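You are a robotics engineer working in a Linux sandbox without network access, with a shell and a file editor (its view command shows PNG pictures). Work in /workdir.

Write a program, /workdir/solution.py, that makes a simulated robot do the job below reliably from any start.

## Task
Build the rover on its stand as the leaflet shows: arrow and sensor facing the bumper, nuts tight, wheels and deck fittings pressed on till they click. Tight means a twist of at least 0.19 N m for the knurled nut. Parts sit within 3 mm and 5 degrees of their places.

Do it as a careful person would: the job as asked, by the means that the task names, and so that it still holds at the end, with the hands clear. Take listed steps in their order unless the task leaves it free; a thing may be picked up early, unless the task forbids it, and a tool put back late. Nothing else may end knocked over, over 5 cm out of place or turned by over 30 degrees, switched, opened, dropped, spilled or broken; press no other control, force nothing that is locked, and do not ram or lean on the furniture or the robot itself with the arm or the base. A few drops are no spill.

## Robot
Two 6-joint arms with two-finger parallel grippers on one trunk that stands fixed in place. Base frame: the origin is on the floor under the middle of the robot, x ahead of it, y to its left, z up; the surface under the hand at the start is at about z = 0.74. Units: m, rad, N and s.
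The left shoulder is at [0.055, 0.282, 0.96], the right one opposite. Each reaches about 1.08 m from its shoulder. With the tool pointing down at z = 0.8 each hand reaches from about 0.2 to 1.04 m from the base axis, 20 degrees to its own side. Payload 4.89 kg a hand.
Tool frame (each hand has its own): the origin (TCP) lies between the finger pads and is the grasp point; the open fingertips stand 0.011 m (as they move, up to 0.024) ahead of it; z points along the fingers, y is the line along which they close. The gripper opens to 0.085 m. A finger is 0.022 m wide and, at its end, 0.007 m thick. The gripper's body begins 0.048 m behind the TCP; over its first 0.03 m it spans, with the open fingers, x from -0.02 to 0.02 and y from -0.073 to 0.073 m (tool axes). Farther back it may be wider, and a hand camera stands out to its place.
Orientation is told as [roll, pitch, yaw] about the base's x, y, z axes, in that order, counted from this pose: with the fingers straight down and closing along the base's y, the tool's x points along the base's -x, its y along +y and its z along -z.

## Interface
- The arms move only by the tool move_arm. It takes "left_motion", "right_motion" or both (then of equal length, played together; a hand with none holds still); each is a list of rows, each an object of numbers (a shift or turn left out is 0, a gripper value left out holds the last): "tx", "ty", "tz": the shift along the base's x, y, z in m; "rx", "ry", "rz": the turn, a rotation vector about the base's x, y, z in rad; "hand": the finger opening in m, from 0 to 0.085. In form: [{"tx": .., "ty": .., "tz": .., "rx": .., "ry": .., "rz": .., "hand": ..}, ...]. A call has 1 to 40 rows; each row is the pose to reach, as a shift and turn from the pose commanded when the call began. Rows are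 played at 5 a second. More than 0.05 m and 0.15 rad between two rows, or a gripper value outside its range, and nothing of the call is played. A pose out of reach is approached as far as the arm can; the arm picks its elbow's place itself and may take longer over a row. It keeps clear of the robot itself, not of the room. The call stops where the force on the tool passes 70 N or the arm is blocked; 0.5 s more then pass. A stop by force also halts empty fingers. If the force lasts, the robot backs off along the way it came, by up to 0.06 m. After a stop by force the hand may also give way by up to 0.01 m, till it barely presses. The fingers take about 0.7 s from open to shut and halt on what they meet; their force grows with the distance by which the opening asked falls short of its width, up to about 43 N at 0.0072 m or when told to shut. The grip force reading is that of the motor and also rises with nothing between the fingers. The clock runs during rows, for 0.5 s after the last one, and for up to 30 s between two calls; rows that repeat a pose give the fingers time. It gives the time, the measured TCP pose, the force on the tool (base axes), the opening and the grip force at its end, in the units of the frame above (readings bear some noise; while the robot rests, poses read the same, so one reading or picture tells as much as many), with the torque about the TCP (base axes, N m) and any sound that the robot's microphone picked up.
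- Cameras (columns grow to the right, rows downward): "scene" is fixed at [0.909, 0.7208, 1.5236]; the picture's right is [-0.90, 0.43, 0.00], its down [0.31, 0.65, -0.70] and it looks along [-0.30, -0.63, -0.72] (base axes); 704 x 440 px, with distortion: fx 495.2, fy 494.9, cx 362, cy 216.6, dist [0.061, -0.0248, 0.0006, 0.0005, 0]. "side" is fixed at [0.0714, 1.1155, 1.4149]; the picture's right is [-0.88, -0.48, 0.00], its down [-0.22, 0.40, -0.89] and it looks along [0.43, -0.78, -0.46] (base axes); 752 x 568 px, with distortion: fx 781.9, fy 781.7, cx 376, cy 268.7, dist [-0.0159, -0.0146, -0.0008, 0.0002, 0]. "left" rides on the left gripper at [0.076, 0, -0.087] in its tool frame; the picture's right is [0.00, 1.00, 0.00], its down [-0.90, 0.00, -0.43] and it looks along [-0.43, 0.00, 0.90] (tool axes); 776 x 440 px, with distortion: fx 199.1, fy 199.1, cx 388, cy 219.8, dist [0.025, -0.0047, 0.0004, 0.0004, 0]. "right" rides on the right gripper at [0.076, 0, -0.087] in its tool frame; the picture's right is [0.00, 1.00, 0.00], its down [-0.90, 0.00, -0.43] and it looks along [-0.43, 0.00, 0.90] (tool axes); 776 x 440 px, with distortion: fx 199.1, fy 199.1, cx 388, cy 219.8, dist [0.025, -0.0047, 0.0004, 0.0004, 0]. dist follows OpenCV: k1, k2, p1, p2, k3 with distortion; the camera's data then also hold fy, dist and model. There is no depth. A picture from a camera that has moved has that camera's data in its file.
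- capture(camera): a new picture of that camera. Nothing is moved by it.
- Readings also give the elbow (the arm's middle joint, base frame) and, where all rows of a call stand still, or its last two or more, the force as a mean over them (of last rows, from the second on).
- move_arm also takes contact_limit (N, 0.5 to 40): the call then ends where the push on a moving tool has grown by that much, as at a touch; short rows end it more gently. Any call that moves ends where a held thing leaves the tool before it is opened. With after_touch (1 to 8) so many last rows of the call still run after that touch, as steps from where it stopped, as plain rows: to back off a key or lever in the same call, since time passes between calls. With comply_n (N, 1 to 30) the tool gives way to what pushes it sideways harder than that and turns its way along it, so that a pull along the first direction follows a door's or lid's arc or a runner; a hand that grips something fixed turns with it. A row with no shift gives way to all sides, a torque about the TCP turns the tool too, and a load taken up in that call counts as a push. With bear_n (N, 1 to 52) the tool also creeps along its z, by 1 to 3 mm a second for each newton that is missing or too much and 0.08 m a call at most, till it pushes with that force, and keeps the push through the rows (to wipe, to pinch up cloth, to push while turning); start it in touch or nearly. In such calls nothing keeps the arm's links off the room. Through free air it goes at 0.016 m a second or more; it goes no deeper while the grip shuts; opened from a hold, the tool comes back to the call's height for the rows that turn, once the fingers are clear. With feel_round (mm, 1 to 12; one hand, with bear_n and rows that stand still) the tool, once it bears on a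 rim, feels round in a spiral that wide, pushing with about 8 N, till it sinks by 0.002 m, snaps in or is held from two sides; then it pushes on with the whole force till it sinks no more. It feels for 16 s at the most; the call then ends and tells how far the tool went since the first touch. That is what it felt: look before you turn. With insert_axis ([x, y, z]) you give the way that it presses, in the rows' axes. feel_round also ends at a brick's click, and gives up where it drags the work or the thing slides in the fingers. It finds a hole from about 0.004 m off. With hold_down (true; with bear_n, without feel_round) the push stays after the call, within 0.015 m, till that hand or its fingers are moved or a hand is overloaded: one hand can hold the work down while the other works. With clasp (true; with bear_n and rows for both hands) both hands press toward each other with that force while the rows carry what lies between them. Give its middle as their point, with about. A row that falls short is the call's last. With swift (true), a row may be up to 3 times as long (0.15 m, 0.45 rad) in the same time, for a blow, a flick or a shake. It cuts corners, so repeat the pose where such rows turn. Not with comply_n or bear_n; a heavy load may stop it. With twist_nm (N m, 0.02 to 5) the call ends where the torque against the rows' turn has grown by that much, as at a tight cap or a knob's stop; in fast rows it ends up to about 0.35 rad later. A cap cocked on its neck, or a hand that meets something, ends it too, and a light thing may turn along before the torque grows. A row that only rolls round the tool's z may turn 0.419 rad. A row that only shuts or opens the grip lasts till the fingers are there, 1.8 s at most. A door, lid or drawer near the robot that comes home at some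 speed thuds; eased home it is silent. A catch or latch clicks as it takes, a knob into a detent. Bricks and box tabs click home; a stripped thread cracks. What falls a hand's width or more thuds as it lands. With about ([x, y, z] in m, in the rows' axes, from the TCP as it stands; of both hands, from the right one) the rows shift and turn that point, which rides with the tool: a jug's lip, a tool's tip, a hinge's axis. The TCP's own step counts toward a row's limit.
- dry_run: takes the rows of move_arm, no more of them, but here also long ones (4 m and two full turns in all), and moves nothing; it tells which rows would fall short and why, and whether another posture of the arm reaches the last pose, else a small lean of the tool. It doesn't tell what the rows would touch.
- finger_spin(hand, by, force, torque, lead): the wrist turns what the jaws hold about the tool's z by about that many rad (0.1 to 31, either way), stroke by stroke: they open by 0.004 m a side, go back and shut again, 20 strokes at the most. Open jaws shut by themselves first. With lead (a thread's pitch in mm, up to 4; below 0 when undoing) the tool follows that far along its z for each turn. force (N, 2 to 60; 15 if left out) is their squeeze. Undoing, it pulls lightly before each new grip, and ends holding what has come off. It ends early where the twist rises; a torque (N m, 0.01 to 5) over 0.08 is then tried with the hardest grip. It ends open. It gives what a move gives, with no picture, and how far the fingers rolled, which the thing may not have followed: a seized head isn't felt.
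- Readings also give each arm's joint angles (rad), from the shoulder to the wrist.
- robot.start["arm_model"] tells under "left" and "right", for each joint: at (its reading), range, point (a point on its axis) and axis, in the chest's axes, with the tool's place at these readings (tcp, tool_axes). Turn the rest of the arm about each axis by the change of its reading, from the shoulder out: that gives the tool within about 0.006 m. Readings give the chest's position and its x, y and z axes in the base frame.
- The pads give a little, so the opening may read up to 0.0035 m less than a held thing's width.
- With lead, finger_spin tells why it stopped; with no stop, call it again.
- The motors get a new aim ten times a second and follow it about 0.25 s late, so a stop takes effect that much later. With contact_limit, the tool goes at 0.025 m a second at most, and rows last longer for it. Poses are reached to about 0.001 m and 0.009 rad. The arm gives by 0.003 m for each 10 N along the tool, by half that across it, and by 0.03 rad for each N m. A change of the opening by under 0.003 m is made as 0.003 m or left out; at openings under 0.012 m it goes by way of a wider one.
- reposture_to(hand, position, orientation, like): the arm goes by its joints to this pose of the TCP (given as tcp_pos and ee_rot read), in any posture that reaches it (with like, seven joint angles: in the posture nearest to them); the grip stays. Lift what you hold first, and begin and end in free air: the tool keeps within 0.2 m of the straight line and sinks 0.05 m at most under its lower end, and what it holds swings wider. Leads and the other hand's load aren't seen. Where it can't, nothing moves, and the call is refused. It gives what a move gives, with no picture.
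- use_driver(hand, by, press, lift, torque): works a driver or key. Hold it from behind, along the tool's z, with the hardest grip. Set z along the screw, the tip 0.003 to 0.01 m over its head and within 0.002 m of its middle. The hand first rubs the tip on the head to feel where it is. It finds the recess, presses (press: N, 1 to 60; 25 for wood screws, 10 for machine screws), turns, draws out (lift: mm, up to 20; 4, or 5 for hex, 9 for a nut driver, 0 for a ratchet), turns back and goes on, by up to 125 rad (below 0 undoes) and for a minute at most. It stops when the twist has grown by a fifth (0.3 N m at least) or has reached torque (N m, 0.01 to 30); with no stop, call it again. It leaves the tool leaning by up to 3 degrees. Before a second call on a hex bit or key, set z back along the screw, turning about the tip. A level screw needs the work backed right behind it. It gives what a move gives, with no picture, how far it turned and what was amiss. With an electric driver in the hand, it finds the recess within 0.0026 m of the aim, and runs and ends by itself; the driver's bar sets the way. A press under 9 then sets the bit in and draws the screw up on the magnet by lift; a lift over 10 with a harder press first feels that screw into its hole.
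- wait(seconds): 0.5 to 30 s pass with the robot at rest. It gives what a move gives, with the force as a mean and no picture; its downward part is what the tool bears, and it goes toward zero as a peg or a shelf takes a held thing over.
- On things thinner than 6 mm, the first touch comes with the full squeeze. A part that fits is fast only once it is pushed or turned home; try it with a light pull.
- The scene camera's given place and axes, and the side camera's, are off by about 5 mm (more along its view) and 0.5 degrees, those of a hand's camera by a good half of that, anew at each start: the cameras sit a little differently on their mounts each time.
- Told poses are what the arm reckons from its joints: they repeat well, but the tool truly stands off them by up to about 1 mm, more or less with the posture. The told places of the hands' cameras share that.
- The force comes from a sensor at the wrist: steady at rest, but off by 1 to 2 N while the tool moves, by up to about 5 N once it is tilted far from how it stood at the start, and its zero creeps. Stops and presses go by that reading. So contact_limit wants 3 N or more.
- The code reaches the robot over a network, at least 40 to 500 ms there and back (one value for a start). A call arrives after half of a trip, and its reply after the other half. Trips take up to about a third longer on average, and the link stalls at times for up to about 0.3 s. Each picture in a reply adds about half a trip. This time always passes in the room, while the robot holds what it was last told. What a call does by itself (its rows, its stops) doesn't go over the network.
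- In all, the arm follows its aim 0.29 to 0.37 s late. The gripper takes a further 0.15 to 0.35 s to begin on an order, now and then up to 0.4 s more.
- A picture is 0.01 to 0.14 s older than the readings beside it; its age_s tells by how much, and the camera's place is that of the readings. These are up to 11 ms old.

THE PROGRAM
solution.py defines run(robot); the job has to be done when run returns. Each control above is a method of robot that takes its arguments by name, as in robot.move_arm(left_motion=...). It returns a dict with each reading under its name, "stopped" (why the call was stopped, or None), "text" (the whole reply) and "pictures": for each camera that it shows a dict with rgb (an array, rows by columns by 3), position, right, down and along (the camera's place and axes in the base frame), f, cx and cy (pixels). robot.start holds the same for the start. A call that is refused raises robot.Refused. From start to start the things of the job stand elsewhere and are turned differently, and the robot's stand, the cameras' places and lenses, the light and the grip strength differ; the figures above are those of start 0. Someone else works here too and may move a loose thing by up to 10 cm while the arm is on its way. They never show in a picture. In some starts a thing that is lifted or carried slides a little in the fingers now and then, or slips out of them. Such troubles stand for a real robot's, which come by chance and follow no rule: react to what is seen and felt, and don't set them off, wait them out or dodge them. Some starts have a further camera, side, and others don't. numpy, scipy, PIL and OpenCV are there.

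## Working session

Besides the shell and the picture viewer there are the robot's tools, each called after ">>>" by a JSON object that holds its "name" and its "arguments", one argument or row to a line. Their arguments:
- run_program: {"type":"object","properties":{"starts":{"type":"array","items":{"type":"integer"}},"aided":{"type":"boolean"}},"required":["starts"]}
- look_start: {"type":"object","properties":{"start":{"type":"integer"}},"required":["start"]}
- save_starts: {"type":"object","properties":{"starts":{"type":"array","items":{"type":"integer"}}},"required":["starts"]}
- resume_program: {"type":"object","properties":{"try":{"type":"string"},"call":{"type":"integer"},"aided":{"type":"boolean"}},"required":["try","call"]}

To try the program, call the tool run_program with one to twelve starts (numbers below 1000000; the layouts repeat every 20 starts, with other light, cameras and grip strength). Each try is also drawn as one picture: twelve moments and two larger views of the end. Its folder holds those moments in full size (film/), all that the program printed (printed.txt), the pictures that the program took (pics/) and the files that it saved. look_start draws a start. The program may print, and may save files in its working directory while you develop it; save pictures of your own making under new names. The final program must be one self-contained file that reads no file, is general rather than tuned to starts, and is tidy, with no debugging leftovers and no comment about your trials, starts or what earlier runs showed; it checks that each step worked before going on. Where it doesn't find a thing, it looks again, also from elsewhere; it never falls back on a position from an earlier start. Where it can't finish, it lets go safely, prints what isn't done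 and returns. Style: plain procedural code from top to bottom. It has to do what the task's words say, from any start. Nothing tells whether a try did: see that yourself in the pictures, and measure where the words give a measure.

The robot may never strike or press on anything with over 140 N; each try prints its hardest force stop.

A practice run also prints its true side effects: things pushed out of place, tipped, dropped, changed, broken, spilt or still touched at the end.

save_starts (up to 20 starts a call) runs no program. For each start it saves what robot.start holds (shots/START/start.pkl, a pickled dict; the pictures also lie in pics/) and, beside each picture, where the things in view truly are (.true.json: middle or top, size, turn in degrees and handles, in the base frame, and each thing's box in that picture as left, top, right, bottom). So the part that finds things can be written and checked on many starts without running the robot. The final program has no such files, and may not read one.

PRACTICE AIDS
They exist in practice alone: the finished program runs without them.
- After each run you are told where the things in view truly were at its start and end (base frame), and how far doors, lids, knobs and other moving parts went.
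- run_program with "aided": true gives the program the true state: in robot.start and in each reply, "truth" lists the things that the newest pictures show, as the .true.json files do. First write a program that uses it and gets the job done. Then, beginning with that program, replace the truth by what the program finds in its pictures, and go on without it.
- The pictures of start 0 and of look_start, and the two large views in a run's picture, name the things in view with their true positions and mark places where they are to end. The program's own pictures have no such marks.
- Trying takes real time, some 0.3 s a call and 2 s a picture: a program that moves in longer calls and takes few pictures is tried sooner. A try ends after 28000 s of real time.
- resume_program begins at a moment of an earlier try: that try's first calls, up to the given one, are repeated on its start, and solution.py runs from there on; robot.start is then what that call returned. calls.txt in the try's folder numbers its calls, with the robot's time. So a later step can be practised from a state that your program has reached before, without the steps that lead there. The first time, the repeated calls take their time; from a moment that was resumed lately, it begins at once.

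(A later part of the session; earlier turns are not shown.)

```bash
cd /workdir/runs/018_start4; ls; cat printed.txt | head -20; cut -c1-220 trace.txt | grep -v "^          " | grep -v "move_arm.*contact F" | head -150
```

```text
calls.txt
film
film.png
pics
printed.txt
sheet_0064_deck.jpg
sheet_0103_board.jpg
sheet_0160_board.jpg
sheet_0182_board.jpg
sheet_0256_board.jpg
sheet_0339_board.jpg
sheet_0424_board.jpg
sheet_0609_board.jpg
sheet_0718_board.jpg
solution.py
state_0064_deck.pkl
state_0103_board.pkl
state_0160_board.pkl
state_0182_board.pkl
state_0256_board.pkl
state_0339_board.pkl
state_0424_board.pkl
state_0609_board.pkl
state_0718_board.pkl
state_0828_end.pkl
trace.txt
views.pkl
Not done: board, sensor, antenna, beacon
[64|99] left mount [ 0.6 -0.4 -7.4][ 0.1 -0.1  0.1] shift [0.4 0.6 0. ]
[64|99] right mount [-2.3  0.8  5.1][ 0.1  0.1 -0.2] shift [-0.6  0.7  1.3]
[64|99] survey chassis:0.91 leaflet:1.02 bin:0.68 walls:0.00 deck:1.44 motor:1.07 motor:1.00 motor:0.92 motor:0.86 wheel:1.09 wheel:0.99 wheel:0.99 wheel:0.90 left tray:0.00 right tray:0.00 antenna:0.83 battery:1.27 sens
[64|99] == deck 0 real 191s
[70|137]  refit deck True 1.59 [766.4 193.  766.3][-0.2  0.1 83.6] moved [-0.1  0.  -0.2]
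[70|137]  plan left deck seat least 0.8 cost 0.13 w 56 pick spin 84 lean 0 room [6.4] place spin 0 lean 0 room [12.] grip [-0.   0.   6.9] 7.2s
[75|157]  approach left short -0.0 off [-0.6  0.  -0. ][ 0.2 -0.1 -0.1] F [ 0.1 -0.2 -0.2]
[78|162]  pick True w 0.056
[85|178]  rover True 0.64 [ 0.4 -0.3  0.3][-0. -0. -0.] helper [-0.3  0.5 -0.3]
[85|178]  line_up True grip change [-0.4 -0.1 -0.2][-0.2  0.2  0. ] [1.06, 1.05] w 0.056
[88|185]  approach left short 5.9 off [-0.  -0.4  5.9][0.3 0.4 0.1] F [ 0.   0.1 -0.9]
[95|194]  press/ease 0.000292779259927459 
[103|204]  refit deck True 1.51 [651.  -10.9 800.9][-0.1 -0.1  0.1] moved [ 0.1 -0.2 -0.7]
[103|204]  seated deck True [ 0.2 -0.4  0. ][-0.1 -0.2  0.1]
[103|204] == board 0 real 324s
[110|216]  quick nut False 0.00 [ 577.3 -334.9  757. ][   0.    -1.7 -122.2] moved [0. 0. 0.]
[110|216]  refit board True 1.08 [ 684.5 -351.5  757.6][   0.9    0.8 -143.9] moved [-0.2 -0.2 -0.1]
[110|216]  plan right board seat least 0.8 cost 0.63 w 36 pick spin -54 lean 1 room [10.3] place spin 90 lean 0 room [3.9] grip [-0.  -0.  25.9] 4.3s
[116|233]  approach right short 0.4 off [-0.3  0.3  0.4][ 0.1 -0.2  0.3] F [ 0.3  0.  -0.3]
[119|237]  pick True w 0.038
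[122|245]  move_arm left {} | left hand out of reach, approached as far as the arm can: row 14 (row 14: the arm would meet the other arm; short by 0.02 m and 0.052 rad) stops so far: 1, the hardest at 93 N stopped in row
[122|245]  travel failed left [ 684.6 -295.   765.8][-180.    60.2   90. ] at [585.3 -19.3 900.3][-152.8   36.6  138.4]
[123|247]  move_arm left {} | stops so far: 2, the hardest at 93 N stopped in row 3 (right hand): the force on the tool passed its limit at 70 N (the readings are from after the stop) (hand on the other arm); the command
[123|247]  travel failed left [ 450.   359.4 1000. ][180.   0. 180.] at [586.  -15.5 989.6][-151.4   32.1  139.2]
[124|249]  move_arm right {} | stops so far: 2, the hardest at 93 N F [0.3, 0.4, -0.9] w 0.038
[125|250]  move_arm right {} | stops so far: 2, the hardest at 93 N F [0.0, -0.1, -0.3] w 0.038
[126|253]  move_arm right {} | stops so far: 2, the hardest at 93 N F [0.2, -0.2, -0.6] w 0.038
[127|255]  move_arm right {} | stops so far: 2, the hardest at 93 N F [21.0, -11.1, 46.9] w 0.038
[128|257]  move_arm right {} | right hand out of reach, approached as far as the arm can: row 2 (row 2: the arm would meet the other arm; short by 0.006 m and 0.017 rad) stops so far: 2, the hardest at 93 N F [22.5, -17.
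[129|258]  move_arm right {} | right hand out of reach, approached as far as the arm can: row 1 (row 1: the arm would meet the other arm; short by 0.011 m and 0.07 rad) stops so far: 2, the hardest at 93 N F [20.1, -21.1
[129|258]  travel failed right [615.8 -10.6 950. ][180.   0. -90.] at [618.5 -12.4 961.1][177.4   2.9 -91.5]
[130|259]  move_arm left {} | left hand out of reach, approached as far as the arm can: row 1 (row 1: the arm would meet the other arm; short by 0.041 m and 0.0 rad) stops so far: 2, the hardest at 93 N F [-26.8, 17.7, -
[131|260]  move_arm left {} | left hand out of reach, approached as far as the arm can: row 1 (row 1: the arm would meet the other arm; short by 0.038 m and 0.035 rad) stops so far: 2, the hardest at 93 N F [-24.6, 19.4,
[132|261]  move_arm left {} | left hand out of reach, approached as far as the arm can: row 1 (row 1: the arm would meet the other arm; short by 0.038 m and 0.035 rad) stops so far: 2, the hardest at 93 N F [-26.4, 18.6,
[132|261]  travel failed left [616.   46.2 932.2][-180.    60.2   90. ] at [568.5  -8.9 961. ][-144.8   31.9  146.2]
[133|262]  move_arm left {} | left hand out of reach, approached as far as the arm can: row 1 (row 1: the arm would meet the other arm; short by 0.03 m and 0.0 rad) stops so far: 2, the hardest at 93 N F [-25.5, 19.4, -5
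[134|263]  move_arm left {} | left hand out of reach, approached as far as the arm can: row 1 (row 1: the arm would meet the other arm; short by 0.03 m and 0.0 rad) stops so far: 2, the hardest at 93 N F [-25.2, 19.3, -5
[135|264]  move_arm left {} | left hand out of reach, approached as far as the arm can: row 1 (row 1: the arm would meet the other arm; short by 0.03 m and 0.0 rad) stops so far: 2, the hardest at 93 N F [-25.4, 19.7, -5
[135|264]  travel failed left [ 450.   359.4 1000. ][180.   0. 180.] at [568.5  -8.9 961. ][-144.8   31.9  146.2]
[136|266]  move_arm right {} | stops so far: 2, the hardest at 93 N F [25.6, -20.9, 1.2] w 0.038
[137|267]  move_arm right {} | stops so far: 2, the hardest at 93 N F [8.0, -10.5, -0.9] w 0.038
[138|268]  move_arm right {} | stops so far: 2, the hardest at 93 N F [-1.9, -1.0, -1.7] w 0.038
[138|268]  travel failed right [652.9 -10.8 856.8][-179.9   -0.1  -89.9] at [ 615.1   -8.9 1037.2][177.8   3.1 -91.6]
[139|269]  move_arm right {} | stops so far: 2, the hardest at 93 N F [0.6, -0.6, -0.4] w 0.038
[140|270]  move_arm right {} | stops so far: 2, the hardest at 93 N F [0.8, -0.2, -0.9] w 0.038
[141|272]  move_arm right {} | right hand out of reach, approached as far as the arm can: row 5 (row 5: the arm would meet the other arm; short by 0.008 m and 0.0 rad) stops so far: 2, the hardest at 93 N F [2.1, -7.5, 3
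[142|273]  move_arm right {} | right hand out of reach, approached as far as the arm can: row 1 (row 1: the arm would meet the other arm; short by 0.017 m and 0.017 rad) stops so far: 2, the hardest at 93 N F [2.1, -6.9,
[143|274]  move_arm right {} | right hand out of reach, approached as far as the arm can: row 1 (row 1: the arm would meet the other arm; short by 0.017 m and 0.017 rad) stops so far: 2, the hardest at 93 N F [2.3, -7.2,
[143|274]  travel failed right [652.9 -10.8 856.8][-179.9   -0.1  -89.9] at [654.7 -13.2 891.5][180.    1.2 -89.8]
[144|276]  move_arm right {} | stops so far: 2, the hardest at 93 N F [0.5, 0.0, -0.6] w 0.038
[145|276]  move_arm right {} | stops so far: 2, the hardest at 93 N F [0.6, -0.1, -0.7] w 0.038
[146|278]  move_arm right {} | stops so far: 2, the hardest at 93 N F [0.8, -0.3, -0.4] w 0.038
[147|280]  move_arm right {} | right hand out of reach, approached as far as the arm can: row 6 (row 6: the arm would meet the other arm; short by 0.032 m and 0.0 rad) stops so far: 2, the hardest at 93 N F [3.4, -7.1, 2
[148|280]  move_arm right {} | right hand out of reach, approached as far as the arm can: row 1 (row 1: the arm would meet the other arm; short by 0.017 m and 0.017 rad) stops so far: 2, the hardest at 93 N F [3.2, -6.8,
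[149|282]  move_arm right {} | right hand out of reach, approached as far as the arm can: row 1 (row 1: the arm would meet the other arm; short by 0.017 m and 0.017 rad) stops so far: 2, the hardest at 93 N F [3.2, -6.9,
[149|282]  travel failed right [652.9 -10.8 856.8][-179.9   -0.1  -89.9] at [654.4 -12.9 890.3][179.8   1.1 -89.8]
[150|283]  move_arm right {} | stops so far: 2, the hardest at 93 N F [0.6, -0.2, -0.8] w 0.038
[151|284]  move_arm right {} | stops so far: 2, the hardest at 93 N F [0.2, -0.2, -0.9] w 0.038
[152|285]  move_arm right {} | stops so far: 2, the hardest at 93 N F [0.5, 0.0, -0.8] w 0.038
[153|287]  move_arm right {} | right hand out of reach, approached as far as the arm can: row 6 (row 6: the arm would meet the other arm; short by 0.008 m and 0.0 rad) stops so far: 2, the hardest at 93 N F [2.9, -6.8, 2
[154|288]  move_arm right {} | right hand out of reach, approached as far as the arm can: row 1 (row 1: the arm would meet the other arm; short by 0.018 m and 0.017 rad) stops so far: 2, the hardest at 93 N F [2.7, -6.9,
[155|289]  move_arm right {} | right hand out of reach, approached as far as the arm can: row 1 (row 1: the arm would meet the other arm; short by 0.017 m and 0.017 rad) stops so far: 2, the hardest at 93 N F [3.1, -7.0,
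[155|289]  travel failed right [652.9 -10.8 856.8][-179.9   -0.1  -89.9] at [654.  -13.  891.5][179.7   1.2 -90.1]
[155|289]  put_aside
[156|291]  move_arm right {} | stops so far: 2, the hardest at 93 N F [3.7, -3.5, -1.8] w 0.038
[157|292]  move_arm right {} | stops so far: 2, the hardest at 93 N F [3.4, 0.1, -2.9] w 0.038
[158|293]  move_arm right {} | stops so far: 3, the hardest at 93 N stopped in row 4 (right hand): the force on the tool passed its limit at 74 N (the readings are from after the stop) (hand on the other arm); the comman
[158|293]  travel failed right [465.8 -80.9 805.1][180.  -0. -90.] at [614.3 -33.  988.6][175.7   0.  -94.1]
[159|296]  move_arm right {} | heard: thud stops so far: 3, the hardest at 93 N F [1.0, -0.5, -0.5] w 0.0439
[160|298]  move_arm right {} | stops so far: 3, the hardest at 93 N F [0.1, -0.3, -0.4] w 0.0439
[160|298] == board 1 real 475s
[161|302]  move_arm left {} | stops so far: 3, the hardest at 93 N F [0.3, 0.0, -0.2] w 0.0852
[162|303]  move_arm left {} | stops so far: 3, the hardest at 93 N F [-0.1, -0.2, 0.1] w 0.0852
[163|306]  move_arm right {} | stops so far: 3, the hardest at 93 N F [0.5, 0.1, -0.8] w 0.0848
[165|308]  move_arm right {} | stops so far: 3, the hardest at 93 N F [0.3, -0.7, -0.8] w 0.0848
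[167|310]  move_arm right {} | stops so far: 3, the hardest at 93 N F [0.2, 1.4, -0.3] w 0.0848
[168|310]  refit board False -0.56 [612.7 -32.8 962.2][-0.2  4.8 -4.4] moved [0. 0. 0.]
[168|310]  search board [613.2 -32.5 967.4]
[169|314]  move_arm right {} | stops so far: 3, the hardest at 93 N F [0.2, 0.1, -0.7] w 0.0848
[171|315]  move_arm right {} | stops so far: 3, the hardest at 93 N F [0.5, 0.6, -1.1] w 0.0848
[173|318]  move_arm right {} | stops so far: 3, the hardest at 93 N F [0.3, 0.8, -0.8] w 0.0848
[175|319]  move_arm right {} | stops so far: 3, the hardest at 93 N F [0.4, -0.6, -0.6] w 0.0848
[176|319]  find board [(np.float64(1.02), array([ 656. , -166.5,  763. ]))]
[177|322]  move_arm right {} | stops so far: 3, the hardest at 93 N F [0.3, -0.2, -0.6] w 0.0848
[179|326]  move_arm right {} | stops so far: 3, the hardest at 93 N F [0.2, 0.2, -0.7] w 0.0848
[181|328]  move_arm right {} | stops so far: 3, the hardest at 93 N F [0.8, 1.0, -0.7] w 0.0848
[182|328]  refit board True 1.08 [ 656.  -166.9  757.7][ 0.2  1.8 12.9] moved [-0.  -0.  -0.1]
[182|328] == board 2 real 518s
[183|331]  move_arm right {} | stops so far: 3, the hardest at 93 N F [0.7, 1.4, -1.1] w 0.0848
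[185|334]  move_arm right {} | stops so far: 3, the hardest at 93 N F [0.2, 0.0, -0.9] w 0.0848
[187|337]  move_arm right {} | stops so far: 3, the hardest at 93 N F [0.4, -0.6, -0.3] w 0.0848
[188|337]  refit board True 0.96 [ 656.8 -166.7  758.4][-1.6 -1.6 13.3] moved [0.7 0.2 0.6]
[188|337]  plan right board seat least 0.8 cost 0.58 w 49 pick spin 13 lean 2 room [10.8] place spin 0 lean 0 room [4.4] grip [ 0.   0.  24.1] 0.1s
[189|341]  move_arm right {} | stops so far: 3, the hardest at 93 N F [0.5, -0.1, -0.9] w 0.0568
[191|343]  move_arm right {} | stops so far: 3, the hardest at 93 N F [0.0, -0.1, -0.9] w 0.0568
[192|346]  move_arm right {'contact_limit': 8} | stops so far: 3, the hardest at 93 N F [0.1, 0.0, -0.5] w 0.0568
[193|348]  move_arm right {'contact_limit': 5} | stops so far: 3, the hardest at 93 N F [0.0, -0.1, -0.5] w 0.0568
[193|348]  approach right short -0.6 off [ 0.2  0.3 -0.6][-0.1  0.  -0. ] F [ 0.  -0.1 -0.5]
[194|350]  move_arm right {} | stops so far: 3, the hardest at 93 N F [0.2, 0.2, 0.0] w 0.0501
[195|351]  move_arm right {'contact_limit': 9} | stops so far: 3, the hardest at 93 N F [0.3, 0.0, -1.3] w 0.0501
[196|352]  move_arm right {} | stops so far: 3, the hardest at 93 N F [0.3, 0.0, -1.1] w 0.0501
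[196|352]  pick True w 0.0501
[197|354]  move_arm right {} | stops so far: 3, the hardest at 93 N F [0.1, 0.1, -1.4] w 0.0501
[198|355]  move_arm right {} | stops so far: 3, the hardest at 93 N F [0.0, 0.0, -0.7] w 0.0501
[199|359]  move_arm left {} | stops so far: 3, the hardest at 93 N F [-1.6, -0.7, -0.2] w 0.0852
[202|363]  move_arm left {} | stops so far: 3, the hardest at 93 N F [-0.1, -0.2, -0.6] w 0.0852
[202|363]  rover True 0.77 [-0.5  0.7  0.2][-0.1  0.  -0.1] helper [-0.   0.1 -0.7]
[202|363]  line_up True grip change [ 0.6 -0.1 -0.3][-0.5  1.8 -0. ] [0.97, 0.98] w 0.0501
[203|365]  move_arm right {} | stops so far: 3, the hardest at 93 N F [0.5, 0.0, -0.8] w 0.0501
[204|367]  move_arm right {'contact_limit': 8} | stops so far: 3, the hardest at 93 N F [0.4, 0.0, -0.9] w 0.0501
[205|370]  approach right short 9.1 off [ 0.3 -0.2  9.1][0.2 0.2 0.1] F [0.6 0.1 0.1]
[206|372]  move_arm right {} | stops so far: 3, the hardest at 93 N F [0.1, -0.1, 0.2] w 0.0501
[207|373]  move_arm right {} | stops so far: 3, the hardest at 93 N F [0.0, 0.1, 2.1] w 0.0501
[208|374]  move_arm right {} | stops so far: 3, the hardest at 93 N F [-0.3, -0.2, 3.7] w 0.0501
[209|375]  move_arm right {} | stops so far: 3, the hardest at 93 N F [-0.6, -0.4, 5.5] w 0.0501
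[210|376]  move_arm right {} | stops so far: 3, the hardest at 93 N F [1.0, 0.2, 5.6] w 0.0501
[211|378]  move_arm right {} | stops so far: 3, the hardest at 93 N F [-1.0, -0.8, 7.7] w 0.0501
[212|379]  move_arm right {} | stops so far: 3, the hardest at 93 N F [-0.5, 0.5, 9.0] w 0.0501
[213|380]  move_arm right {} | stops so far: 3, the hardest at 93 N F [-0.2, -0.2, 10.1] w 0.0501
[214|381]  move_arm right {} | stops so far: 3, the hardest at 93 N F [-0.2, -0.3, 11.0] w 0.0501
[215|382]  move_arm right {} | stops so far: 3, the hardest at 93 N F [-0.9, -0.9, 12.9] w 0.0501
[216|384]  move_arm right {} | stops so far: 3, the hardest at 93 N F [-1.2, -0.8, 13.4] w 0.0501
[217|385]  move_arm right {} | heard: snap stops so far: 3, the hardest at 93 N F [2.1, 0.9, 9.9] w 0.0501
[218|386]  move_arm right {} | stops so far: 3, the hardest at 93 N F [0.5, 0.4, 7.7] w 0.0501
[218|386]  press/ease -0.0012151666424535734 
[219|387]  move_arm right {} | stops so far: 3, the hardest at 93 N F [0.8, 0.5, 7.6] w 0.0501
[220|388]  move_arm right {} | stops so far: 3, the hardest at 93 N F [0.4, 0.2, 9.7] w 0.0501
[221|390]  move_arm right {} | stops so far: 3, the hardest at 93 N F [-0.2, 0.1, 11.7] w 0.0501
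[222|391]  move_arm right {} | stops so far: 3, the hardest at 93 N F [-0.7, -0.1, 13.3] w 0.0501
[223|392]  move_arm right {} | stops so far: 3, the hardest at 93 N F [-1.4, -1.0, 17.5] w 0.0501
[224|393]  move_arm right {} | stops so far: 3, the hardest at 93 N F [0.9, 0.0, 18.7] w 0.0501
[225|394]  move_arm right {} | stops so far: 3, the hardest at 93 N F [0.4, 0.4, 20.9] w 0.0501
[226|396]  move_arm right {} | stops so far: 3, the hardest at 93 N F [-0.2, 0.3, 23.1] w 0.0501
[227|397]  move_arm right {} | stops so far: 3, the hardest at 93 N F [-0.8, -0.2, 25.1] w 0.0501
[228|398]  move_arm right {} | stops so far: 3, the hardest at 93 N F [-1.4, -0.7, 27.6] w 0.0501
[229|399]  move_arm right {} | stops so far: 3, the hardest at 93 N F [-2.3, -1.5, 29.5] w 0.0501
[230|400]  move_arm right {} | stops so far: 3, the hardest at 93 N F [-0.4, -0.2, 30.5] w 0.0501
[231|402]  move_arm right {} | stops so far: 3, the hardest at 93 N F [0.1, -0.5, 30.4] w 0.0501
[232|403]  move_arm right {} | stops so far: 3, the hardest at 93 N F [0.0, -0.7, 30.3] w 0.0501
[233|404]  move_arm right {} | stops so far: 3, the hardest at 93 N F [-0.5, -1.0, 33.1] w 0.0501
[234|405]  move_arm right {} | stops so far: 3, the hardest at 93 N F [-1.2, -1.7, 35.3] w 0.0501
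[235|406]  move_arm right {} | stops so far: 3, the hardest at 93 N F [-2.4, 0.0, 37.2] w 0.0501
[236|408]  move_arm right {} | stops so far: 3, the hardest at 93 N F [0.6, -0.5, 38.9] w 0.0501
[237|409]  move_arm right {} | stops so far: 3, the hardest at 93 N F [-0.8, 1.3, 43.1] w 0.0501
[238|410]  move_arm right {} | stops so far: 3, the hardest at 93 N F [4.2, 1.5, 24.5] w 0.0501
[239|411]  move_arm right {} | stops so far: 3, the hardest at 93 N F [3.8, 1.9, 14.6] w 0.0501
[240|412]  move_arm right {} | stops so far: 3, the hardest at 93 N F [2.9, 1.3, 9.1] w 0.0501
[241|414]  move_arm right {} | stops so far: 3, the hardest at 93 N F [1.4, 0.1, 13.3] w 0.0501
[241|414]  press/ease False 
[242|416]  move_arm right {'contact_limit': 8} | stops so far: 3, the hardest at 93 N F [0.3, 0.2, -1.6] w 0.0501
```

```bash
cd /workdir/runs/018_start4; sed 's/stops so far: 3, the hardest at 93 N//' trace.txt | cut -c1-200 | grep -v "move_arm.*|  F" | grep -v "move_arm.*contact F" | awk '/== board 2/{f=1} f' | head -190
```

```text
[182|328] == board 2 real 518s
[188|337]  refit board True 0.96 [ 656.8 -166.7  758.4][-1.6 -1.6 13.3] moved [0.7 0.2 0.6]
[188|337]  plan right board seat least 0.8 cost 0.58 w 49 pick spin 13 lean 2 room [10.8] place spin 0 lean 0 room [4.4] grip [ 0.   0.  24.1] 0.1s
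[193|348]  approach right short -0.6 off [ 0.2  0.3 -0.6][-0.1  0.  -0. ] F [ 0.  -0.1 -0.5]
[196|352]  pick True w 0.0501
[202|363]  rover True 0.77 [-0.5  0.7  0.2][-0.1  0.  -0.1] helper [-0.   0.1 -0.7]
[202|363]  line_up True grip change [ 0.6 -0.1 -0.3][-0.5  1.8 -0. ] [0.97, 0.98] w 0.0501
[205|370]  approach right short 9.1 off [ 0.3 -0.2  9.1][0.2 0.2 0.1] F [0.6 0.1 0.1]
[217|385]  move_arm right {} | heard: snap  F [2.1, 0.9, 9.9] w 0.0501
[218|386]  press/ease -0.0012151666424535734 
          [0.  0.  0.1][-0.4 -0.1  1. ] 
          [0.  0.  0.1][-0.5  0.1  2.9] 
          [ 0.   0.1 -0.1][-0.8 -0.2  4.5] 
          [ 0.   0.1 -0.5][-1.1 -0.4  6.3] 
          [-0.2  0.1 -0.5][0.5 0.2 6.4] 
          [-0.3  0.3 -1. ][-1.5 -0.8  8.5] 
          [-0.6  0.4 -1.5][-1.   0.5  9.8] 
          [-0.6  0.3 -2.1][-0.7 -0.2 10.9] 
          [-0.6  0.3 -2.3][-0.7 -0.3 11.8] 
          [-0.7  0.3 -2.8][-1.4 -0.9 13.7] 
          [-0.7  0.3 -2.9][-1.7 -0.8 14.2] 
          [-0.8  0.1 -5.8][ 1.6  0.9 10.7] 
          [-0.8  0.1 -5.8][0.  0.4 8.5]
[241|414]  press/ease False 
          [0. 0. 0.][0.3 0.5 8.4] 
          [ 0.   0.  -0.1][-0.1  0.2 10.5] 
          [ 0.   0.  -0.1][-0.7  0.1 12.5] 
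          [ 0.1  0.1 -0.1][-1.2 -0.1 14.1] 
          [ 0.2  0.1 -0.2][-1.9 -1.  18.3] 
          [ 0.2  0.1 -0.5][ 0.4  0.  19.5] 
          [ 0.3  0.2 -0.7][-0.1  0.4 21.7] 
          [ 0.2  0.3 -0.8][-0.7  0.3 23.9] 
          [ 0.3  0.4 -1.1][-1.3 -0.2 25.9] 
          [ 0.2  0.5 -1.2][-1.9 -0.7 28.4] 
          [ 0.4  0.4 -1.3][-2.8 -1.5 30.3] 
          [ 0.3  0.4 -1.8][-0.9 -0.2 31.3] 
          [ 0.3  0.5 -3.2][-0.4 -0.5 31.2] 
          [ 0.3  0.2 -4.4][-0.5 -0.7 31.1] 
          [ 0.3  0.2 -4.8][-1.  -1.  33.9] 
          [ 0.4  0.2 -4.9][-1.7 -1.7 36.1] 
          [ 0.4  0.2 -4.9][-2.9  0.  38. ] 
          [ 0.3  0.3 -5.1][ 0.1 -0.5 39.7] 
          [ 0.3  0.3 -5.1][-1.3  1.3 43.9] 
          [ 0.2  0.3 -5. ][ 3.7  1.5 25.3] 
          [ 0.1  0.3 -5. ][ 3.3  1.9 15.4] 
          [-0.6  0.2 -4.8][2.4 1.3 9.9] 
          [-0.7  0.2 -4.8][ 0.9  0.1 14.1]
[249|428]  rover True 0.40 [-0.3 -0.5  0.4][ 0.1 -0.   0. ] helper [ 0.1 -0.  -0.1]
[249|428]  line_up True grip change [-0.7 -0.  -3.9][0.1 2.3 0. ] [0.62, 0.92] w 0.0501
[249|428]  put_aside
[254|438]  approach right short 6.7 off [-0.   0.3  6.7][0.1 0.1 0.1] F [0.1 0.  0.3]
[256|441] == board 3 real 757s
[262|450]  refit board True 1.11 [464.2 -80.1 750. ][-1.5 -0.7 -0.7] moved [-0.7  0.2  0.1]
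[262|450]  plan right board seat least 0.8 cost 0.65 w 49 pick spin -1 lean 2 room [12.] place spin 0 lean 0 room [4.4] grip [ 0.   0.  24.1] 0.3s
[267|459]  approach right short 0.6 off [-0.   0.   0.6][ 0.1  0.1 -0. ] F [ 0.1 -0.3 -0.4]
[270|464]  pick True w 0.0501
[277|478]  rover True 0.42 [ 0.2 -0.   0. ][ 0. -0. -0.] helper [ 0.1  0.1 -0.1]
[277|478]  line_up True grip change [ 0.3 -0.2 -0.2][-0.4  1.2 -0.1] [0.95, 0.97] w 0.0501
[280|483]  approach right short 19.7 off [-0.7 -0.1 19.7][-0.   0.4  0. ] F [-0.4  0.3 -0.1]
[297|504]  press/ease 0.0003918395274803681 
          [ 0.5  0.3 -0.3][-1.5 -0.7  0.1] 
          [ 0.5  0.3 -0.5][-0.1 -0.6  0.5] 
          [ 0.5  0.1 -2. ][ 0.  -0.8  0.1] 
          [ 0.4  0.2 -3.2][-0.3 -0.2  0.5] 
          [ 0.4  0.2 -3.5][-0.1 -0.5  0.5] 
          [ 0.6  0.  -5.1][-0.1  0.   0.2] 
          [ 0.6  0.  -5.4][ 0.  -0.5  0.2] 
          [ 0.5  0.  -6.9][-0.2 -0.2  0. ] 
          [ 0.4  0.2 -8.1][ 0.  -0.2 -0.1] 
          [ 0.5 -0.2 -9.7][-0.1 -0.5  0.1] 
          [ 0.5 -0.2 -9.6][-0.1 -0.7  0.3] 
          [ -0.2  -0.9 -10.3][-1.3  1.5  2.2] 
          [ -0.1  -0.7 -11. ][0.5 0.4 2.9] 
          [ -0.1  -0.6 -11.8][0.2 0.2 2.7] 
          [ -0.2  -0.8 -14.3][0.3 0.3 0. ] 
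          [ -0.3  -0.5 -14.8][0.2 0.  0.3] 
          [ -0.2  -0.5 -14.8][-0.2 -0.1  0.5]
[324|536]  press/ease False 
          [0. 0. 0.][0.  0.1 0.4] 
          [ 0.3 -0.1 -1.2][0.2 0.  1.1] 
          [ 0.3 -0.1 -1.4][-0.3 -0.2  3.2] 
          [ 0.4 -0.1 -1.4][-0.9 -0.7  7.5] 
          [ 0.4  0.  -1.4][-1.2 -0.9  9.8] 
          [ 0.5  0.  -1.6][-1.4 -1.2 11.6] 
          [ 0.5  0.  -1.7][-1.9 -1.3 14. ] 
          [ 0.5  0.  -1.7][ 0.2 -0.2 15.6] 
          [ 0.7  0.  -1.5][-0.6 -0.6 19.1] 
          [ 0.8  0.  -2.3][ 0.1 -0.6 20.1] 
          [ 0.9  0.1 -2.4][-1.5 -1.3 21.7] 
          [ 0.9  0.3 -2.6][-0.3  0.  25.2] 
          [ 0.9  0.4 -2.8][-0.7 -0.7 26.9] 
          [ 0.8  0.4 -2.8][-1.6 -1.2 29.3] 
          [ 0.8  0.5 -2.9][-2.9 -2.2 31.1] 
          [ 1.   0.5 -3.9][-2.7 -2.2 31.7] 
          [ 1.   0.4 -5.7][-0.7 -1.3 31.5] 
          [ 0.9  0.5 -6.5][-0.3 -1.3 31.4] 
          [ 1.   0.5 -7. ][-1.3  0.7 33.8] 
          [ 1.   0.5 -7. ][-0.6 -1.5 35. ] 
          [ 1.   0.5 -7.1][-2.5 -0.2 39.3] 
          [ 1.   0.5 -7.2][ 0.7 -0.9 40.7] 
          [ 1.   0.5 -7.2][-3.8 -0.5 43.5] 
          [ 0.9  0.5 -7.1][ 4.6  1.6 24.5] 
          [ 0.5  0.4 -7.1][ 3.1  1.2 14.7] 
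          [ 0.2  0.1 -7.1][ 3.6  4.1 10.3] 
          [ 0.1  0.2 -7.1][ 0.9  0.3 15.1]
[332|550]  rover True 0.40 [-0.3 -0.3  0.2][ 0.  -0.   0.1] helper [-0.   0.1  0.2]
[332|550]  line_up True grip change [-0.6 -0.  -4.2][ 0.1  1.5 -0.2] [0.64, 0.9] w 0.0501
[332|550]  put_aside
[337|559]  approach right short 10.6 off [ 0.1  0.3 10.6][ 0.1 -0.1  0.1] F [-0.1  0.5 -0.5]
[339|563] == board 4 real 974s
[345|569]  refit board True 1.04 [463.5 -80.9 754.7][-0.7  1.5 -0.4] moved [-1.5 -0.3  0.9]
[345|569]  plan right board seat least 0.8 cost 0.64 w 49 pick spin -0 lean 2 room [12.] place spin 0 lean 0 room [4.4] grip [-2.5  0.  24.1] 0.2s
[350|578]  approach right short 0.4 off [0.2 0.5 0.4][ 0.2 -0.2 -0.1] F [-0.2 -0.5 -0.4]
[353|583]  pick True w 0.0501
[360|594]  rover True 0.39 [ 0.4  0.4 -0. ][ 0.  -0.   0.1] helper [ 0.2  0.4 -0.1]
[360|594]  line_up True grip change [-0.4 -0.1  0.5][-0.1 -1.5 -0.1] [1.03, 1.02] w 0.0501
[363|599]  approach right short 24.3 off [ 0.6 -0.2 24.3][-0.1 -0.1  0.1] F [-0.8 -0.1 -0.7]
[369|608]  rover True 0.38 [ 0.2  0.1 -0.3][0. 0. 0.] helper [ 0.4  0.3 -0.2]
[369|608]  line_up True grip change [-0.3 -0.1  0.4][-0.1 -0.1 -0.1] [1.01, 1.01] w 0.0501
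[372|615]  approach right short 13.5 off [-0.1  0.8 13.5][-0.2  0.2 -0. ] F [-0.4 -0.4  0.7]
[379|623]  press/ease 0.00849013806267749 
          [0. 0. 0.][-0.1 -0.3  1.4] 
          [0. 0. 0.][ 0.  -0.2  4. ] 
          [0.1 0.2 0. ][-0.3 -0.4  6.2] 
          [ 0.1 -0.1 -0.1][-0.9  0.3  7.6] 
          [ 0.  -0.2 -0.2][0.9 0.4 9.6] 
          [ 0.1  0.1 -0.5][-1.7 -0.2 11.4] 
          [-1.  -0.5 -3.2][0.2 0.  0.3]
[380|632]  move_arm right {'bear_n': 8, 'feel_round': 3, 'insert_axis': [-0.0015085529489396521, -0.004469237698991374, -0.9999888750293127]} | the right tool went since the first touch: [-0.0003, 0.0
[409|667]  press/ease False 
          [ 0.  -0.1  0. ][ 0.2 -1.   1.3] 
          [ 0.  -0.1  0. ][ 0.1 -1.   3.4] 
          [ 0.  -0.1  0. ][-0.9 -1.4  7.7] 
          [ 0.  -0.1 -0.1][-1.6 -1.8  9.6] 
          [ 0.1 -0.1 -0.1][-2.  -1.8 11.9] 
          [ 0.  -0.1 -0.2][-0.5 -1.4 13. ] 
          [-0.2 -0.4 -3.3][ 0.7 -0.9 11.2] 
          [-0.1 -0.4 -3.4][ 0.1 -1.4 13.7] 
          [-0.1 -0.4 -3.4][-0.6 -1.5 15.3] 
          [ 0.  -0.4 -3.4][-0.9 -1.6 17.4] 
          [ 0.1 -0.5 -3.6][-2.3 -0.8 21.3] 
          [ 0.3 -0.2 -3.9][-0.2  0.3 23. ] 
          [ 0.3 -0.1 -4. ][-0.2 -1.7 25.2] 
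          [ 0.4 -0.2 -4.1][-1.3 -0.3 27.6] 
          [ 0.4 -0.2 -4.2][-2.  -0.2 29.3] 
          [ 0.4 -0.2 -4.3][-2.9 -0.3 31.6] 
          [ 0.7 -0.4 -6.1][-1.7 -2.2 31.9] 
          [ 0.6 -0.6 -6.7][-0.1 -1.6 31.8] 
          [ 0.6 -0.6 -8.1][-0.3  0.5 32. ] 
          [ 0.6 -0.5 -9.3][-1.3  0.2 32.2] 
          [ 0.6 -0.4 -9.6][-1.2 -2.3 34.2] 
          [ 0.6 -0.5 -9.8][-3.  -1.2 36.5] 
          [  0.6  -0.5 -10. ][-1.1  0.  38.2] 
          [  0.6  -0.5 -10. ][-1.6 -0.4 40.5] 
          [  0.6  -0.5 -10. ][-2.1 -1.  42.5] 
          [  0.5  -0.5 -10. ][ 1.8  2.1 26. ] 
          [ 0.1 -0.6 -9.9][ 5.6  1.8 13.6] 
          [ 0.1 -0.6 -9.9][4.2 1.6 9.8] 
          [ 0.  -0.7 -9.9][ 3.   0.6 14.3]
[417|680]  rover True 0.39 [-0.4 -0.   0.1][-0.   0.   0.1] helper [ 0.2  0.3 -0.2]
[417|680]  line_up True grip change [ 0.2 -0.1 -5.7][-0.2  2.   0.1] [0.14, 0.95] w 0.0501
[417|680]  put_aside
[422|689]  approach right short 10.9 off [ 0.2  0.  10.9][ 0.1 -0.2 -0.3] F [-0.4  0.  -0.6]
[424|692] == board 5 real 1222s
[430|700]  refit board True 1.07 [465.  -80.7 754.2][-1.  -1.  -1.2] moved [-0.2 -0.2  0. ]
[430|700]  plan right board seat least 0.8 cost 0.62 w 49 pick spin -1 lean 1 room [12.] place spin 1 lean 0 room [4.4] grip [ 0.   0.  24.1] 0.2s
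[435|710]  approach right short -0.1 off [-0.4  0.2 -0.1][ 0.3  0.  -0.2] F [-0.3  0.  -0.6]
[438|715]  move_arm right {} | heard: pop  F [-0.4, 0.2, -1.1] w 0.0501
[438|715]  pick True w 0.0501
[445|726]  rover True 0.41 [ 0.3 -0.  -0.1][0.  0.  0.1] helper [ 0.4  0.  -0.5]
[445|726]  line_up True grip change [-1.  -0.3  0.7][-0.1  0.7 -0.1] [0.85, 0.84] w 0.0501
[448|734]  approach right short -0.0 off [-0.1  0.3 -0. ][0.2 0.1 0. ] F [-0.4  0.2 -0.9]
[478|770]  press/ease False 
          [0.  0.  0.2][-0.1 -0.2  0.5] 
          [ 0.  -0.1 -1. ][-0.2 -0.2  0.3] 
          [-0.1 -0.1 -2.9][-0.5 -0.1  0.7] 
          [ 0.  -0.2 -4.1][-0.7 -0.2  0.1] 
          [ 0.1  0.1 -5.1][-0.2  0.2  0.4] 
          [ 0.  -0.1 -6.2][-0.5 -0.2  0. ] 
          [ 0.  0. -8.][ 0.  -0.1  0.4] 
          [ 0.   0.  -9.1][-0.2 -0.3  0. ] 
          [ -0.1   0.2 -10.2][-0.3 -0.1  0.3] 
          [  0.    0.  -11.1][-0.5  0.   0.5] 
          [ -0.1   0.1 -13.2][-0.4 -0.1  0.4] 
          [  0.1   0.1 -14.3][-0.6 -0.2  0.2] 
          [ -0.9  -0.5 -15.2][-0.4 -0.2  0.3] 
          [ -0.9  -0.4 -16.4][-0.3  0.1  0.4] 
          [ -0.8  -0.4 -18.7][-0.4  0.1  0.2] 
          [ -0.8  -0.7 -19.6][-0.2 -0.3  0.4] 
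          [ -0.9  -0.4 -20.3][-1.2 -0.4  1.1] 
```

```bash
cd /workdir; cat tools/truth.py tools/lib.py; ls runs/017_start6 | head -40; ls runs/017_start6/pics | tail -5
```

```text
import json,glob,sys
def things(s):
    out=[]
    for f in sorted(glob.glob(f'/workdir/shots/{s}/pics/*.true.json')):
        for t in json.load(open(f))['things']:
            if not any(o['name']==t['name'] and o['centre']==t['centre'] for o in out): out.append(t)
    return out
if __name__=='__main__':
    for s in sys.argv[1:]:
        print('==',s)
        for t in sorted(things(s),key=lambda t:t['name']):
            print(t['name'],t['centre'],t['yaw'],t['tilt'],{k:v for k,v in t.items() if k not in('name','centre','yaw','tilt','box','size','foot_top_z')} or '')
"""offline: load the program's sources and logs"""
import sys,pickle,glob,time; sys.path.insert(0,'/workdir/tools')
for _f in sorted(glob.glob('/workdir/src/[a-z]_*.py')): exec(compile(open(_f).read(),_f,'exec'))
import truth
np.set_printoptions(suppress=True,linewidth=200,precision=2)
NAMES={'battery pack':'battery','controller board':'board','gear motor':'motor','knurled nut':'nut','range sensor':'sensor','rover wheel':'wheel','signal beacon':'beacon','stub antenna':'antenna','top deck':'deck'}
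def blank_job():
    job={'random':np.random.default_rng(0),'clicks':0}
    for h in HANDS: job[h]={'mount':np.eye(4),'shift':np.zeros(3),'balance':np.ones(3,np.float32),'offset':np.zeros(3)}
    return job
def load(f):
    job=blank_job(); V=[]
    for tag,h,r,p in pickle.load(open(f,'rb')):
        job['reply']=r; v=make_view(job,h,p); v['tag']=tag; V.append(v)
    for h in HANDS: balance_colours(job,h,[v for v in V if v['hand']==h][:5])
    return job,V
def overlay(job,thing,v,others=(),size=300,dots=True):
    C=camera_pose(job,v); sh=thing['shape']; U=project(v,apply(inverse(C)@thing['pose'],sh['corners']))
    c=(U.min(0)+U.max(0))/2; s=size/(np.ptp(U,axis=0).max()+16)
    M=np.array([[s,0,size/2-s*c[0]],[0,s,size/2-s*c[1]]]); im=cv2.warpAffine(v['lens']['rgb'],M,(size,size),flags=cv2.INTER_CUBIC)
    im=(255*(im/255.)**0.8).astype(np.uint8)
    e=visible_edges(job,thing,v,list(others))
    if len(e['chosen']) and dots:
        t=edge_errors(job,thing,v,e,1.5); u=project(v,apply(inverse(C),t['points']))
        for p,f,x in zip((u-c)*s+size/2,t['found'],t['expected']): cv2.circle(im,(int(p[0]*8),int(p[1]*8)),9,(0,255,0) if f>0.4 else (255,0,255) if x>0 else (0,200,255),-1,cv2.LINE_AA,3)
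    return np.ascontiguousarray(im[::-1,::-1])
def sheet(ims,n,f='/workdir/tmp/a.png'):
    ims=list(ims); ims+=[np.zeros_like(ims[0])]*(-len(ims)%n)
    cv2.imwrite(f,np.vstack([np.hstack(ims[i:i+n]) for i in range(0,len(ims),n)])[:,:,::-1])
def label(im,t): cv2.putText(im,t,(3,13),0,0.45,(255,255,0),1,cv2.LINE_AA); return im
def show(T): return f"{T[:3,3]*1000} {Rotation.from_matrix(T[:3,:3]).as_euler('xyz',degrees=True)}"
PAL={"floor":(190,160,110),"black":(45,45,45),"grey":(130,130,135),"white":(235,235,235),"steel":(190,190,200),"red":(190,30,40),"yellow":(220,190,30),"brass":(170,120,20),"orange":(240,120,10),"green":(20,130,50),"teal":(0,140,140),"blue":(30,70,180)}
def render(things,target,az,el,half=0.12,size=400):
    d=-np.array([np.cos(el)*np.cos(az),np.cos(el)*np.sin(az),np.sin(el)]); r=unit(np.cross(d,Z)); u=np.cross(r,d); eye=target-d*0.6
    g=np.linspace(-half,half,size); ways=(d*0.6+r*g[None,:,None]-u*g[:,None,None]).reshape(-1,3)
    R=[nearest_hit([t for t in things if t.get('kind')!='walls'],eye,w) for w in np.array_split(ways,16)]; reach,col=(np.concatenate(c) for c in zip(*R))
    tab=(TABLE-eye[2])/ways[:,2]; rgb=np.array(list(PAL.values()),float)[col]; rgb[reach>tab]=(215,185,135); reach=np.minimum(reach,tab)
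    P=(eye+ways*reach[:,None]).reshape(size,size,3); n=unit(np.cross(np.gradient(P,axis=0),np.gradient(P,axis=1)))
    return np.ascontiguousarray(np.uint8(np.clip(rgb.reshape(size,size,3)*(0.55+0.5*np.abs(n@unit(np.array([.3,.5,.8]))))[...,None],0,255)))
def tilt(T): return f"({np.degrees(np.arctan2(-T[1,0],-T[0,0])):.0f},{np.degrees(angle(T[:3,2],-Z)):.0f})"
calls.txt
film
film.png
pics
printed.txt
sheet_0364_front_left_wheel.jpg
sheet_0406_front_right_wheel.jpg
sheet_0475_rear_left_wheel.jpg
sheet_0507_rear_right_wheel.jpg
sheet_0604_board.jpg
sheet_0694_board.jpg
sheet_0758_sensor.jpg
sheet_0801_antenna.jpg
sheet_0844_beacon.jpg
sheet_0868_beacon.jpg
solution.py
state_0364_front_left_wheel.pkl
state_0406_front_right_wheel.pkl
state_0439_press.pkl
state_0475_rear_left_wheel.pkl
state_0507_rear_right_wheel.pkl
state_0540_press.pkl
state_0568_press.pkl
state_0604_board.pkl
state_0694_board.pkl
state_0758_sensor.pkl
state_0801_antenna.pkl
state_0844_beacon.pkl
state_0868_beacon.pkl
state_0910_end.pkl
trace.txt
views.pkl
963_right.png
965_right.json
965_right.png
967_right.json
967_right.png
```

```bash
cd /workdir/runs/018_start0; sed 's/stops so far: 3, the hardest at 93 N//' trace.txt | cut -c1-200 | grep -v "move_arm.*|  F" | grep -v "move_arm.*contact F" | awk '/== antenna 0/{f=1} f' | grep -v "^          " | head -70
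```

```text
[258|502] == antenna 0 real 827s
[264|513]  refit antenna True 1.13 [ 787.9 -239.8  758.9][  0.   -0.1 111.2] moved [-0.1 -0.1 -0.2]
[264|513]  plan right antenna seat least 0.8 cost 0.26 w 13 pick spin 9 lean 0 room [10.8] place spin 7 lean 0 room [9.6] grip [-0. -0. 34.] 1.7s
[269|524]  approach right short 0.0 off [ 0.4 -0.1  0. ][-0.   0.1  0.2] F [-0.2 -0.1  0.4]
[272|528]  pick True w 0.0127
[277|539]  rover True 0.75 [-0.2  0.2  0.3][-0.  -0.1  0. ] helper [ 0.5  0.1 -1. ]
[277|539]  line_up True grip change [ 0.1  0.2 -0.5][ 0.3 -1.   0. ] [1.02, 0.76] w 0.0127
[280|547]  approach right short 3.6 off [0.5 0.5 3.6][-0.2  0.1 -0.2] F [-0.3  0.2  1.7]
[308|578]  press/ease False 
[316|593]  rover False 0.28 [0. 0. 0.][0. 0. 0.] helper [ 0.7  0.2 -0.5]
[316|593]  find rover []
[316|593]  line_up False grip change [0. 0. 0.][0. 0. 0.] [] w 0.0127
[321|604]  rover False 0.27 [0. 0. 0.][0. 0. 0.] helper [ 0.8  0.2 -0.5]
[321|604]  find rover []
[321|604]  line_up False grip change [0. 0. 0.][0. 0. 0.] [] w 0.0127
[326|616]  rover False 0.27 [0. 0. 0.][0. 0. 0.] helper [ 0.5  0.3 -0.6]
[326|616]  find rover []
[326|616]  line_up False grip change [0. 0. 0.][0. 0. 0.] [] w 0.0127
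[326|616]  put_aside
[331|627]  approach right short 4.7 off [0.4 0.3 4.7][ 0.2  0.3 -0.1] F [-0.3  0.3  1.7]
[333|630] == antenna 1 real 1046s
[340|636]  refit antenna True 1.16 [463.6  21.1 749.7][  0.   -0.1 -87.9] moved [-1.2  0.1  1.6]
[340|636]  plan right antenna seat least 0.8 cost 0.26 w 13 pick spin 6 lean 0 room [12.] place spin 8 lean 0 room [9.6] grip [ 0.  0. 34.] 0.4s
[345|644]  approach right short -0.6 off [ 0.3  0.1 -0.6][-0.1 -0.  -0.1] F [-0.3  0.   0.5]
[348|649]  pick True w 0.0127
[355|662]  rover False 0.32 [0. 0. 0.][0. 0. 0.] helper [ 0.6 -0.3 -0.6]
[355|662]  find rover []
[355|662]  line_up False grip change [0. 0. 0.][0. 0. 0.] [] w 0.0127
[360|672]  rover False 0.32 [0. 0. 0.][0. 0. 0.] helper [ 0.5 -0.3 -0.6]
[360|672]  find rover []
[360|672]  line_up False grip change [0. 0. 0.][0. 0. 0.] [] w 0.0127
[365|683]  rover False 0.31 [0. 0. 0.][0. 0. 0.] helper [ 0.5 -0.2 -0.5]
[365|683]  find rover []
[365|683]  line_up False grip change [0. 0. 0.][0. 0. 0.] [] w 0.0127
[370|693]  rover False 0.31 [0. 0. 0.][0. 0. 0.] helper [ 0.5 -0.1 -0.6]
[370|693]  find rover []
[370|693]  line_up False grip change [0. 0. 0.][0. 0. 0.] [] w 0.0127
[370|693]  put_aside
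[375|703]  approach right short 6.0 off [-0.  0.  6.][-0.1 -0.1  0.1] F [0.2 0.1 1.2]
[377|707] == antenna 2 real 1160s
[384|714]  refit antenna True 1.16 [464.   20.5 749.3][ -0.2  -0.1 -18.9] moved [-0.4 -0.2  0.1]
[384|714]  plan right antenna seat least 0.8 cost 0.29 w 13 pick spin 9 lean 0 room [12.] place spin 8 lean 0 room [9.6] grip [ 0.  0. 34.] 0.4s
[389|723]  approach right short -0.6 off [ 0.4 -0.1 -0.6][-0.1  0.2  0.1] F [-0.3  0.2  0.2]
[392|726]  pick True w 0.0127
[394|730]  move_arm right {} | heard: thud stopped in row 6 (right hand): the held thing left the tool; the commanded pose is now the measured one F [-0.9, 0.0, -0.3] w 0.0
[394|730]  travel failed right [692.9 108.3 864.5][-179.8   -0.1 -171.7] at [693.  108.3 939.9][-180.    -0.1 -171.6]
[396|733]  search antenna [693.  108.3 980. ]
[405|746]  find antenna [(np.float64(0.66), array([765.6, 116.9, 759.3]))]
[411|755]  refit antenna True 0.90 [744.9 108.  765.6][-121.4   58.1  -94.1] moved [10.8  4.1 -4.3]
[411|755] == antenna 3 real 1232s
[417|764]  refit antenna True 0.98 [748.2 109.3 764.9][-118.1  -54.2  -43.5] moved [ 3.3  1.3 -0.7]
[417|764]  plan left antenna seat least 0.8 cost 1.28 w 13 pick spin 13 lean 48 room [4.3] place spin -127 lean 60 room [3.3] grip [13.9  0.  26. ] 0.8s
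[423|776]  approach left short 0.1 off [ 0.4  0.  -0.2][-0.1  0.  -0. ] F [1.1 2.2 1.2]
[426|780]  pick True w 0.0127
[433|794]  rover False 0.24 [0. 0. 0.][0. 0. 0.] helper [-0.4  0.8 -0.8]
[443|805]  find rover []
[444|811]  line_up False grip change [0. 0. 0.][0. 0. 0.] [0.36, 0.39] w 0.0127
[449|820]  rover False 0.24 [0. 0. 0.][0. 0. 0.] helper [-0.5  0.6 -0.9]
[459|831]  find rover []
[460|837]  line_up False grip change [0. 0. 0.][0. 0. 0.] [0.44, 0.4] w 0.0127
[465|846]  rover False 0.23 [0. 0. 0.][0. 0. 0.] helper [-0.4  0.7 -0.7]
[475|857]  find rover []
[476|863]  line_up False grip change [0. 0. 0.][0. 0. 0.] [0.43, 0.39] w 0.0127
[481|871]  rover False 0.24 [0. 0. 0.][0. 0. 0.] helper [-0.4  0.7 -1. ]
[491|882]  find rover []
[492|888]  line_up False grip change [0. 0. 0.][0. 0. 0.] [0.43, 0.4] w 0.0127
[492|888]  put_aside
[497|905]  approach left short 0.7 off [ 0.1 -0.2  0.7][0. 0. 0.] F [0.7 0.5 0.5]
[499|908] == antenna 4 real 1520s
[505|915]  refit antenna False -0.30 [450.5 160.6 763.5][60.  0. 90.] moved [0. 0. 0.]
```

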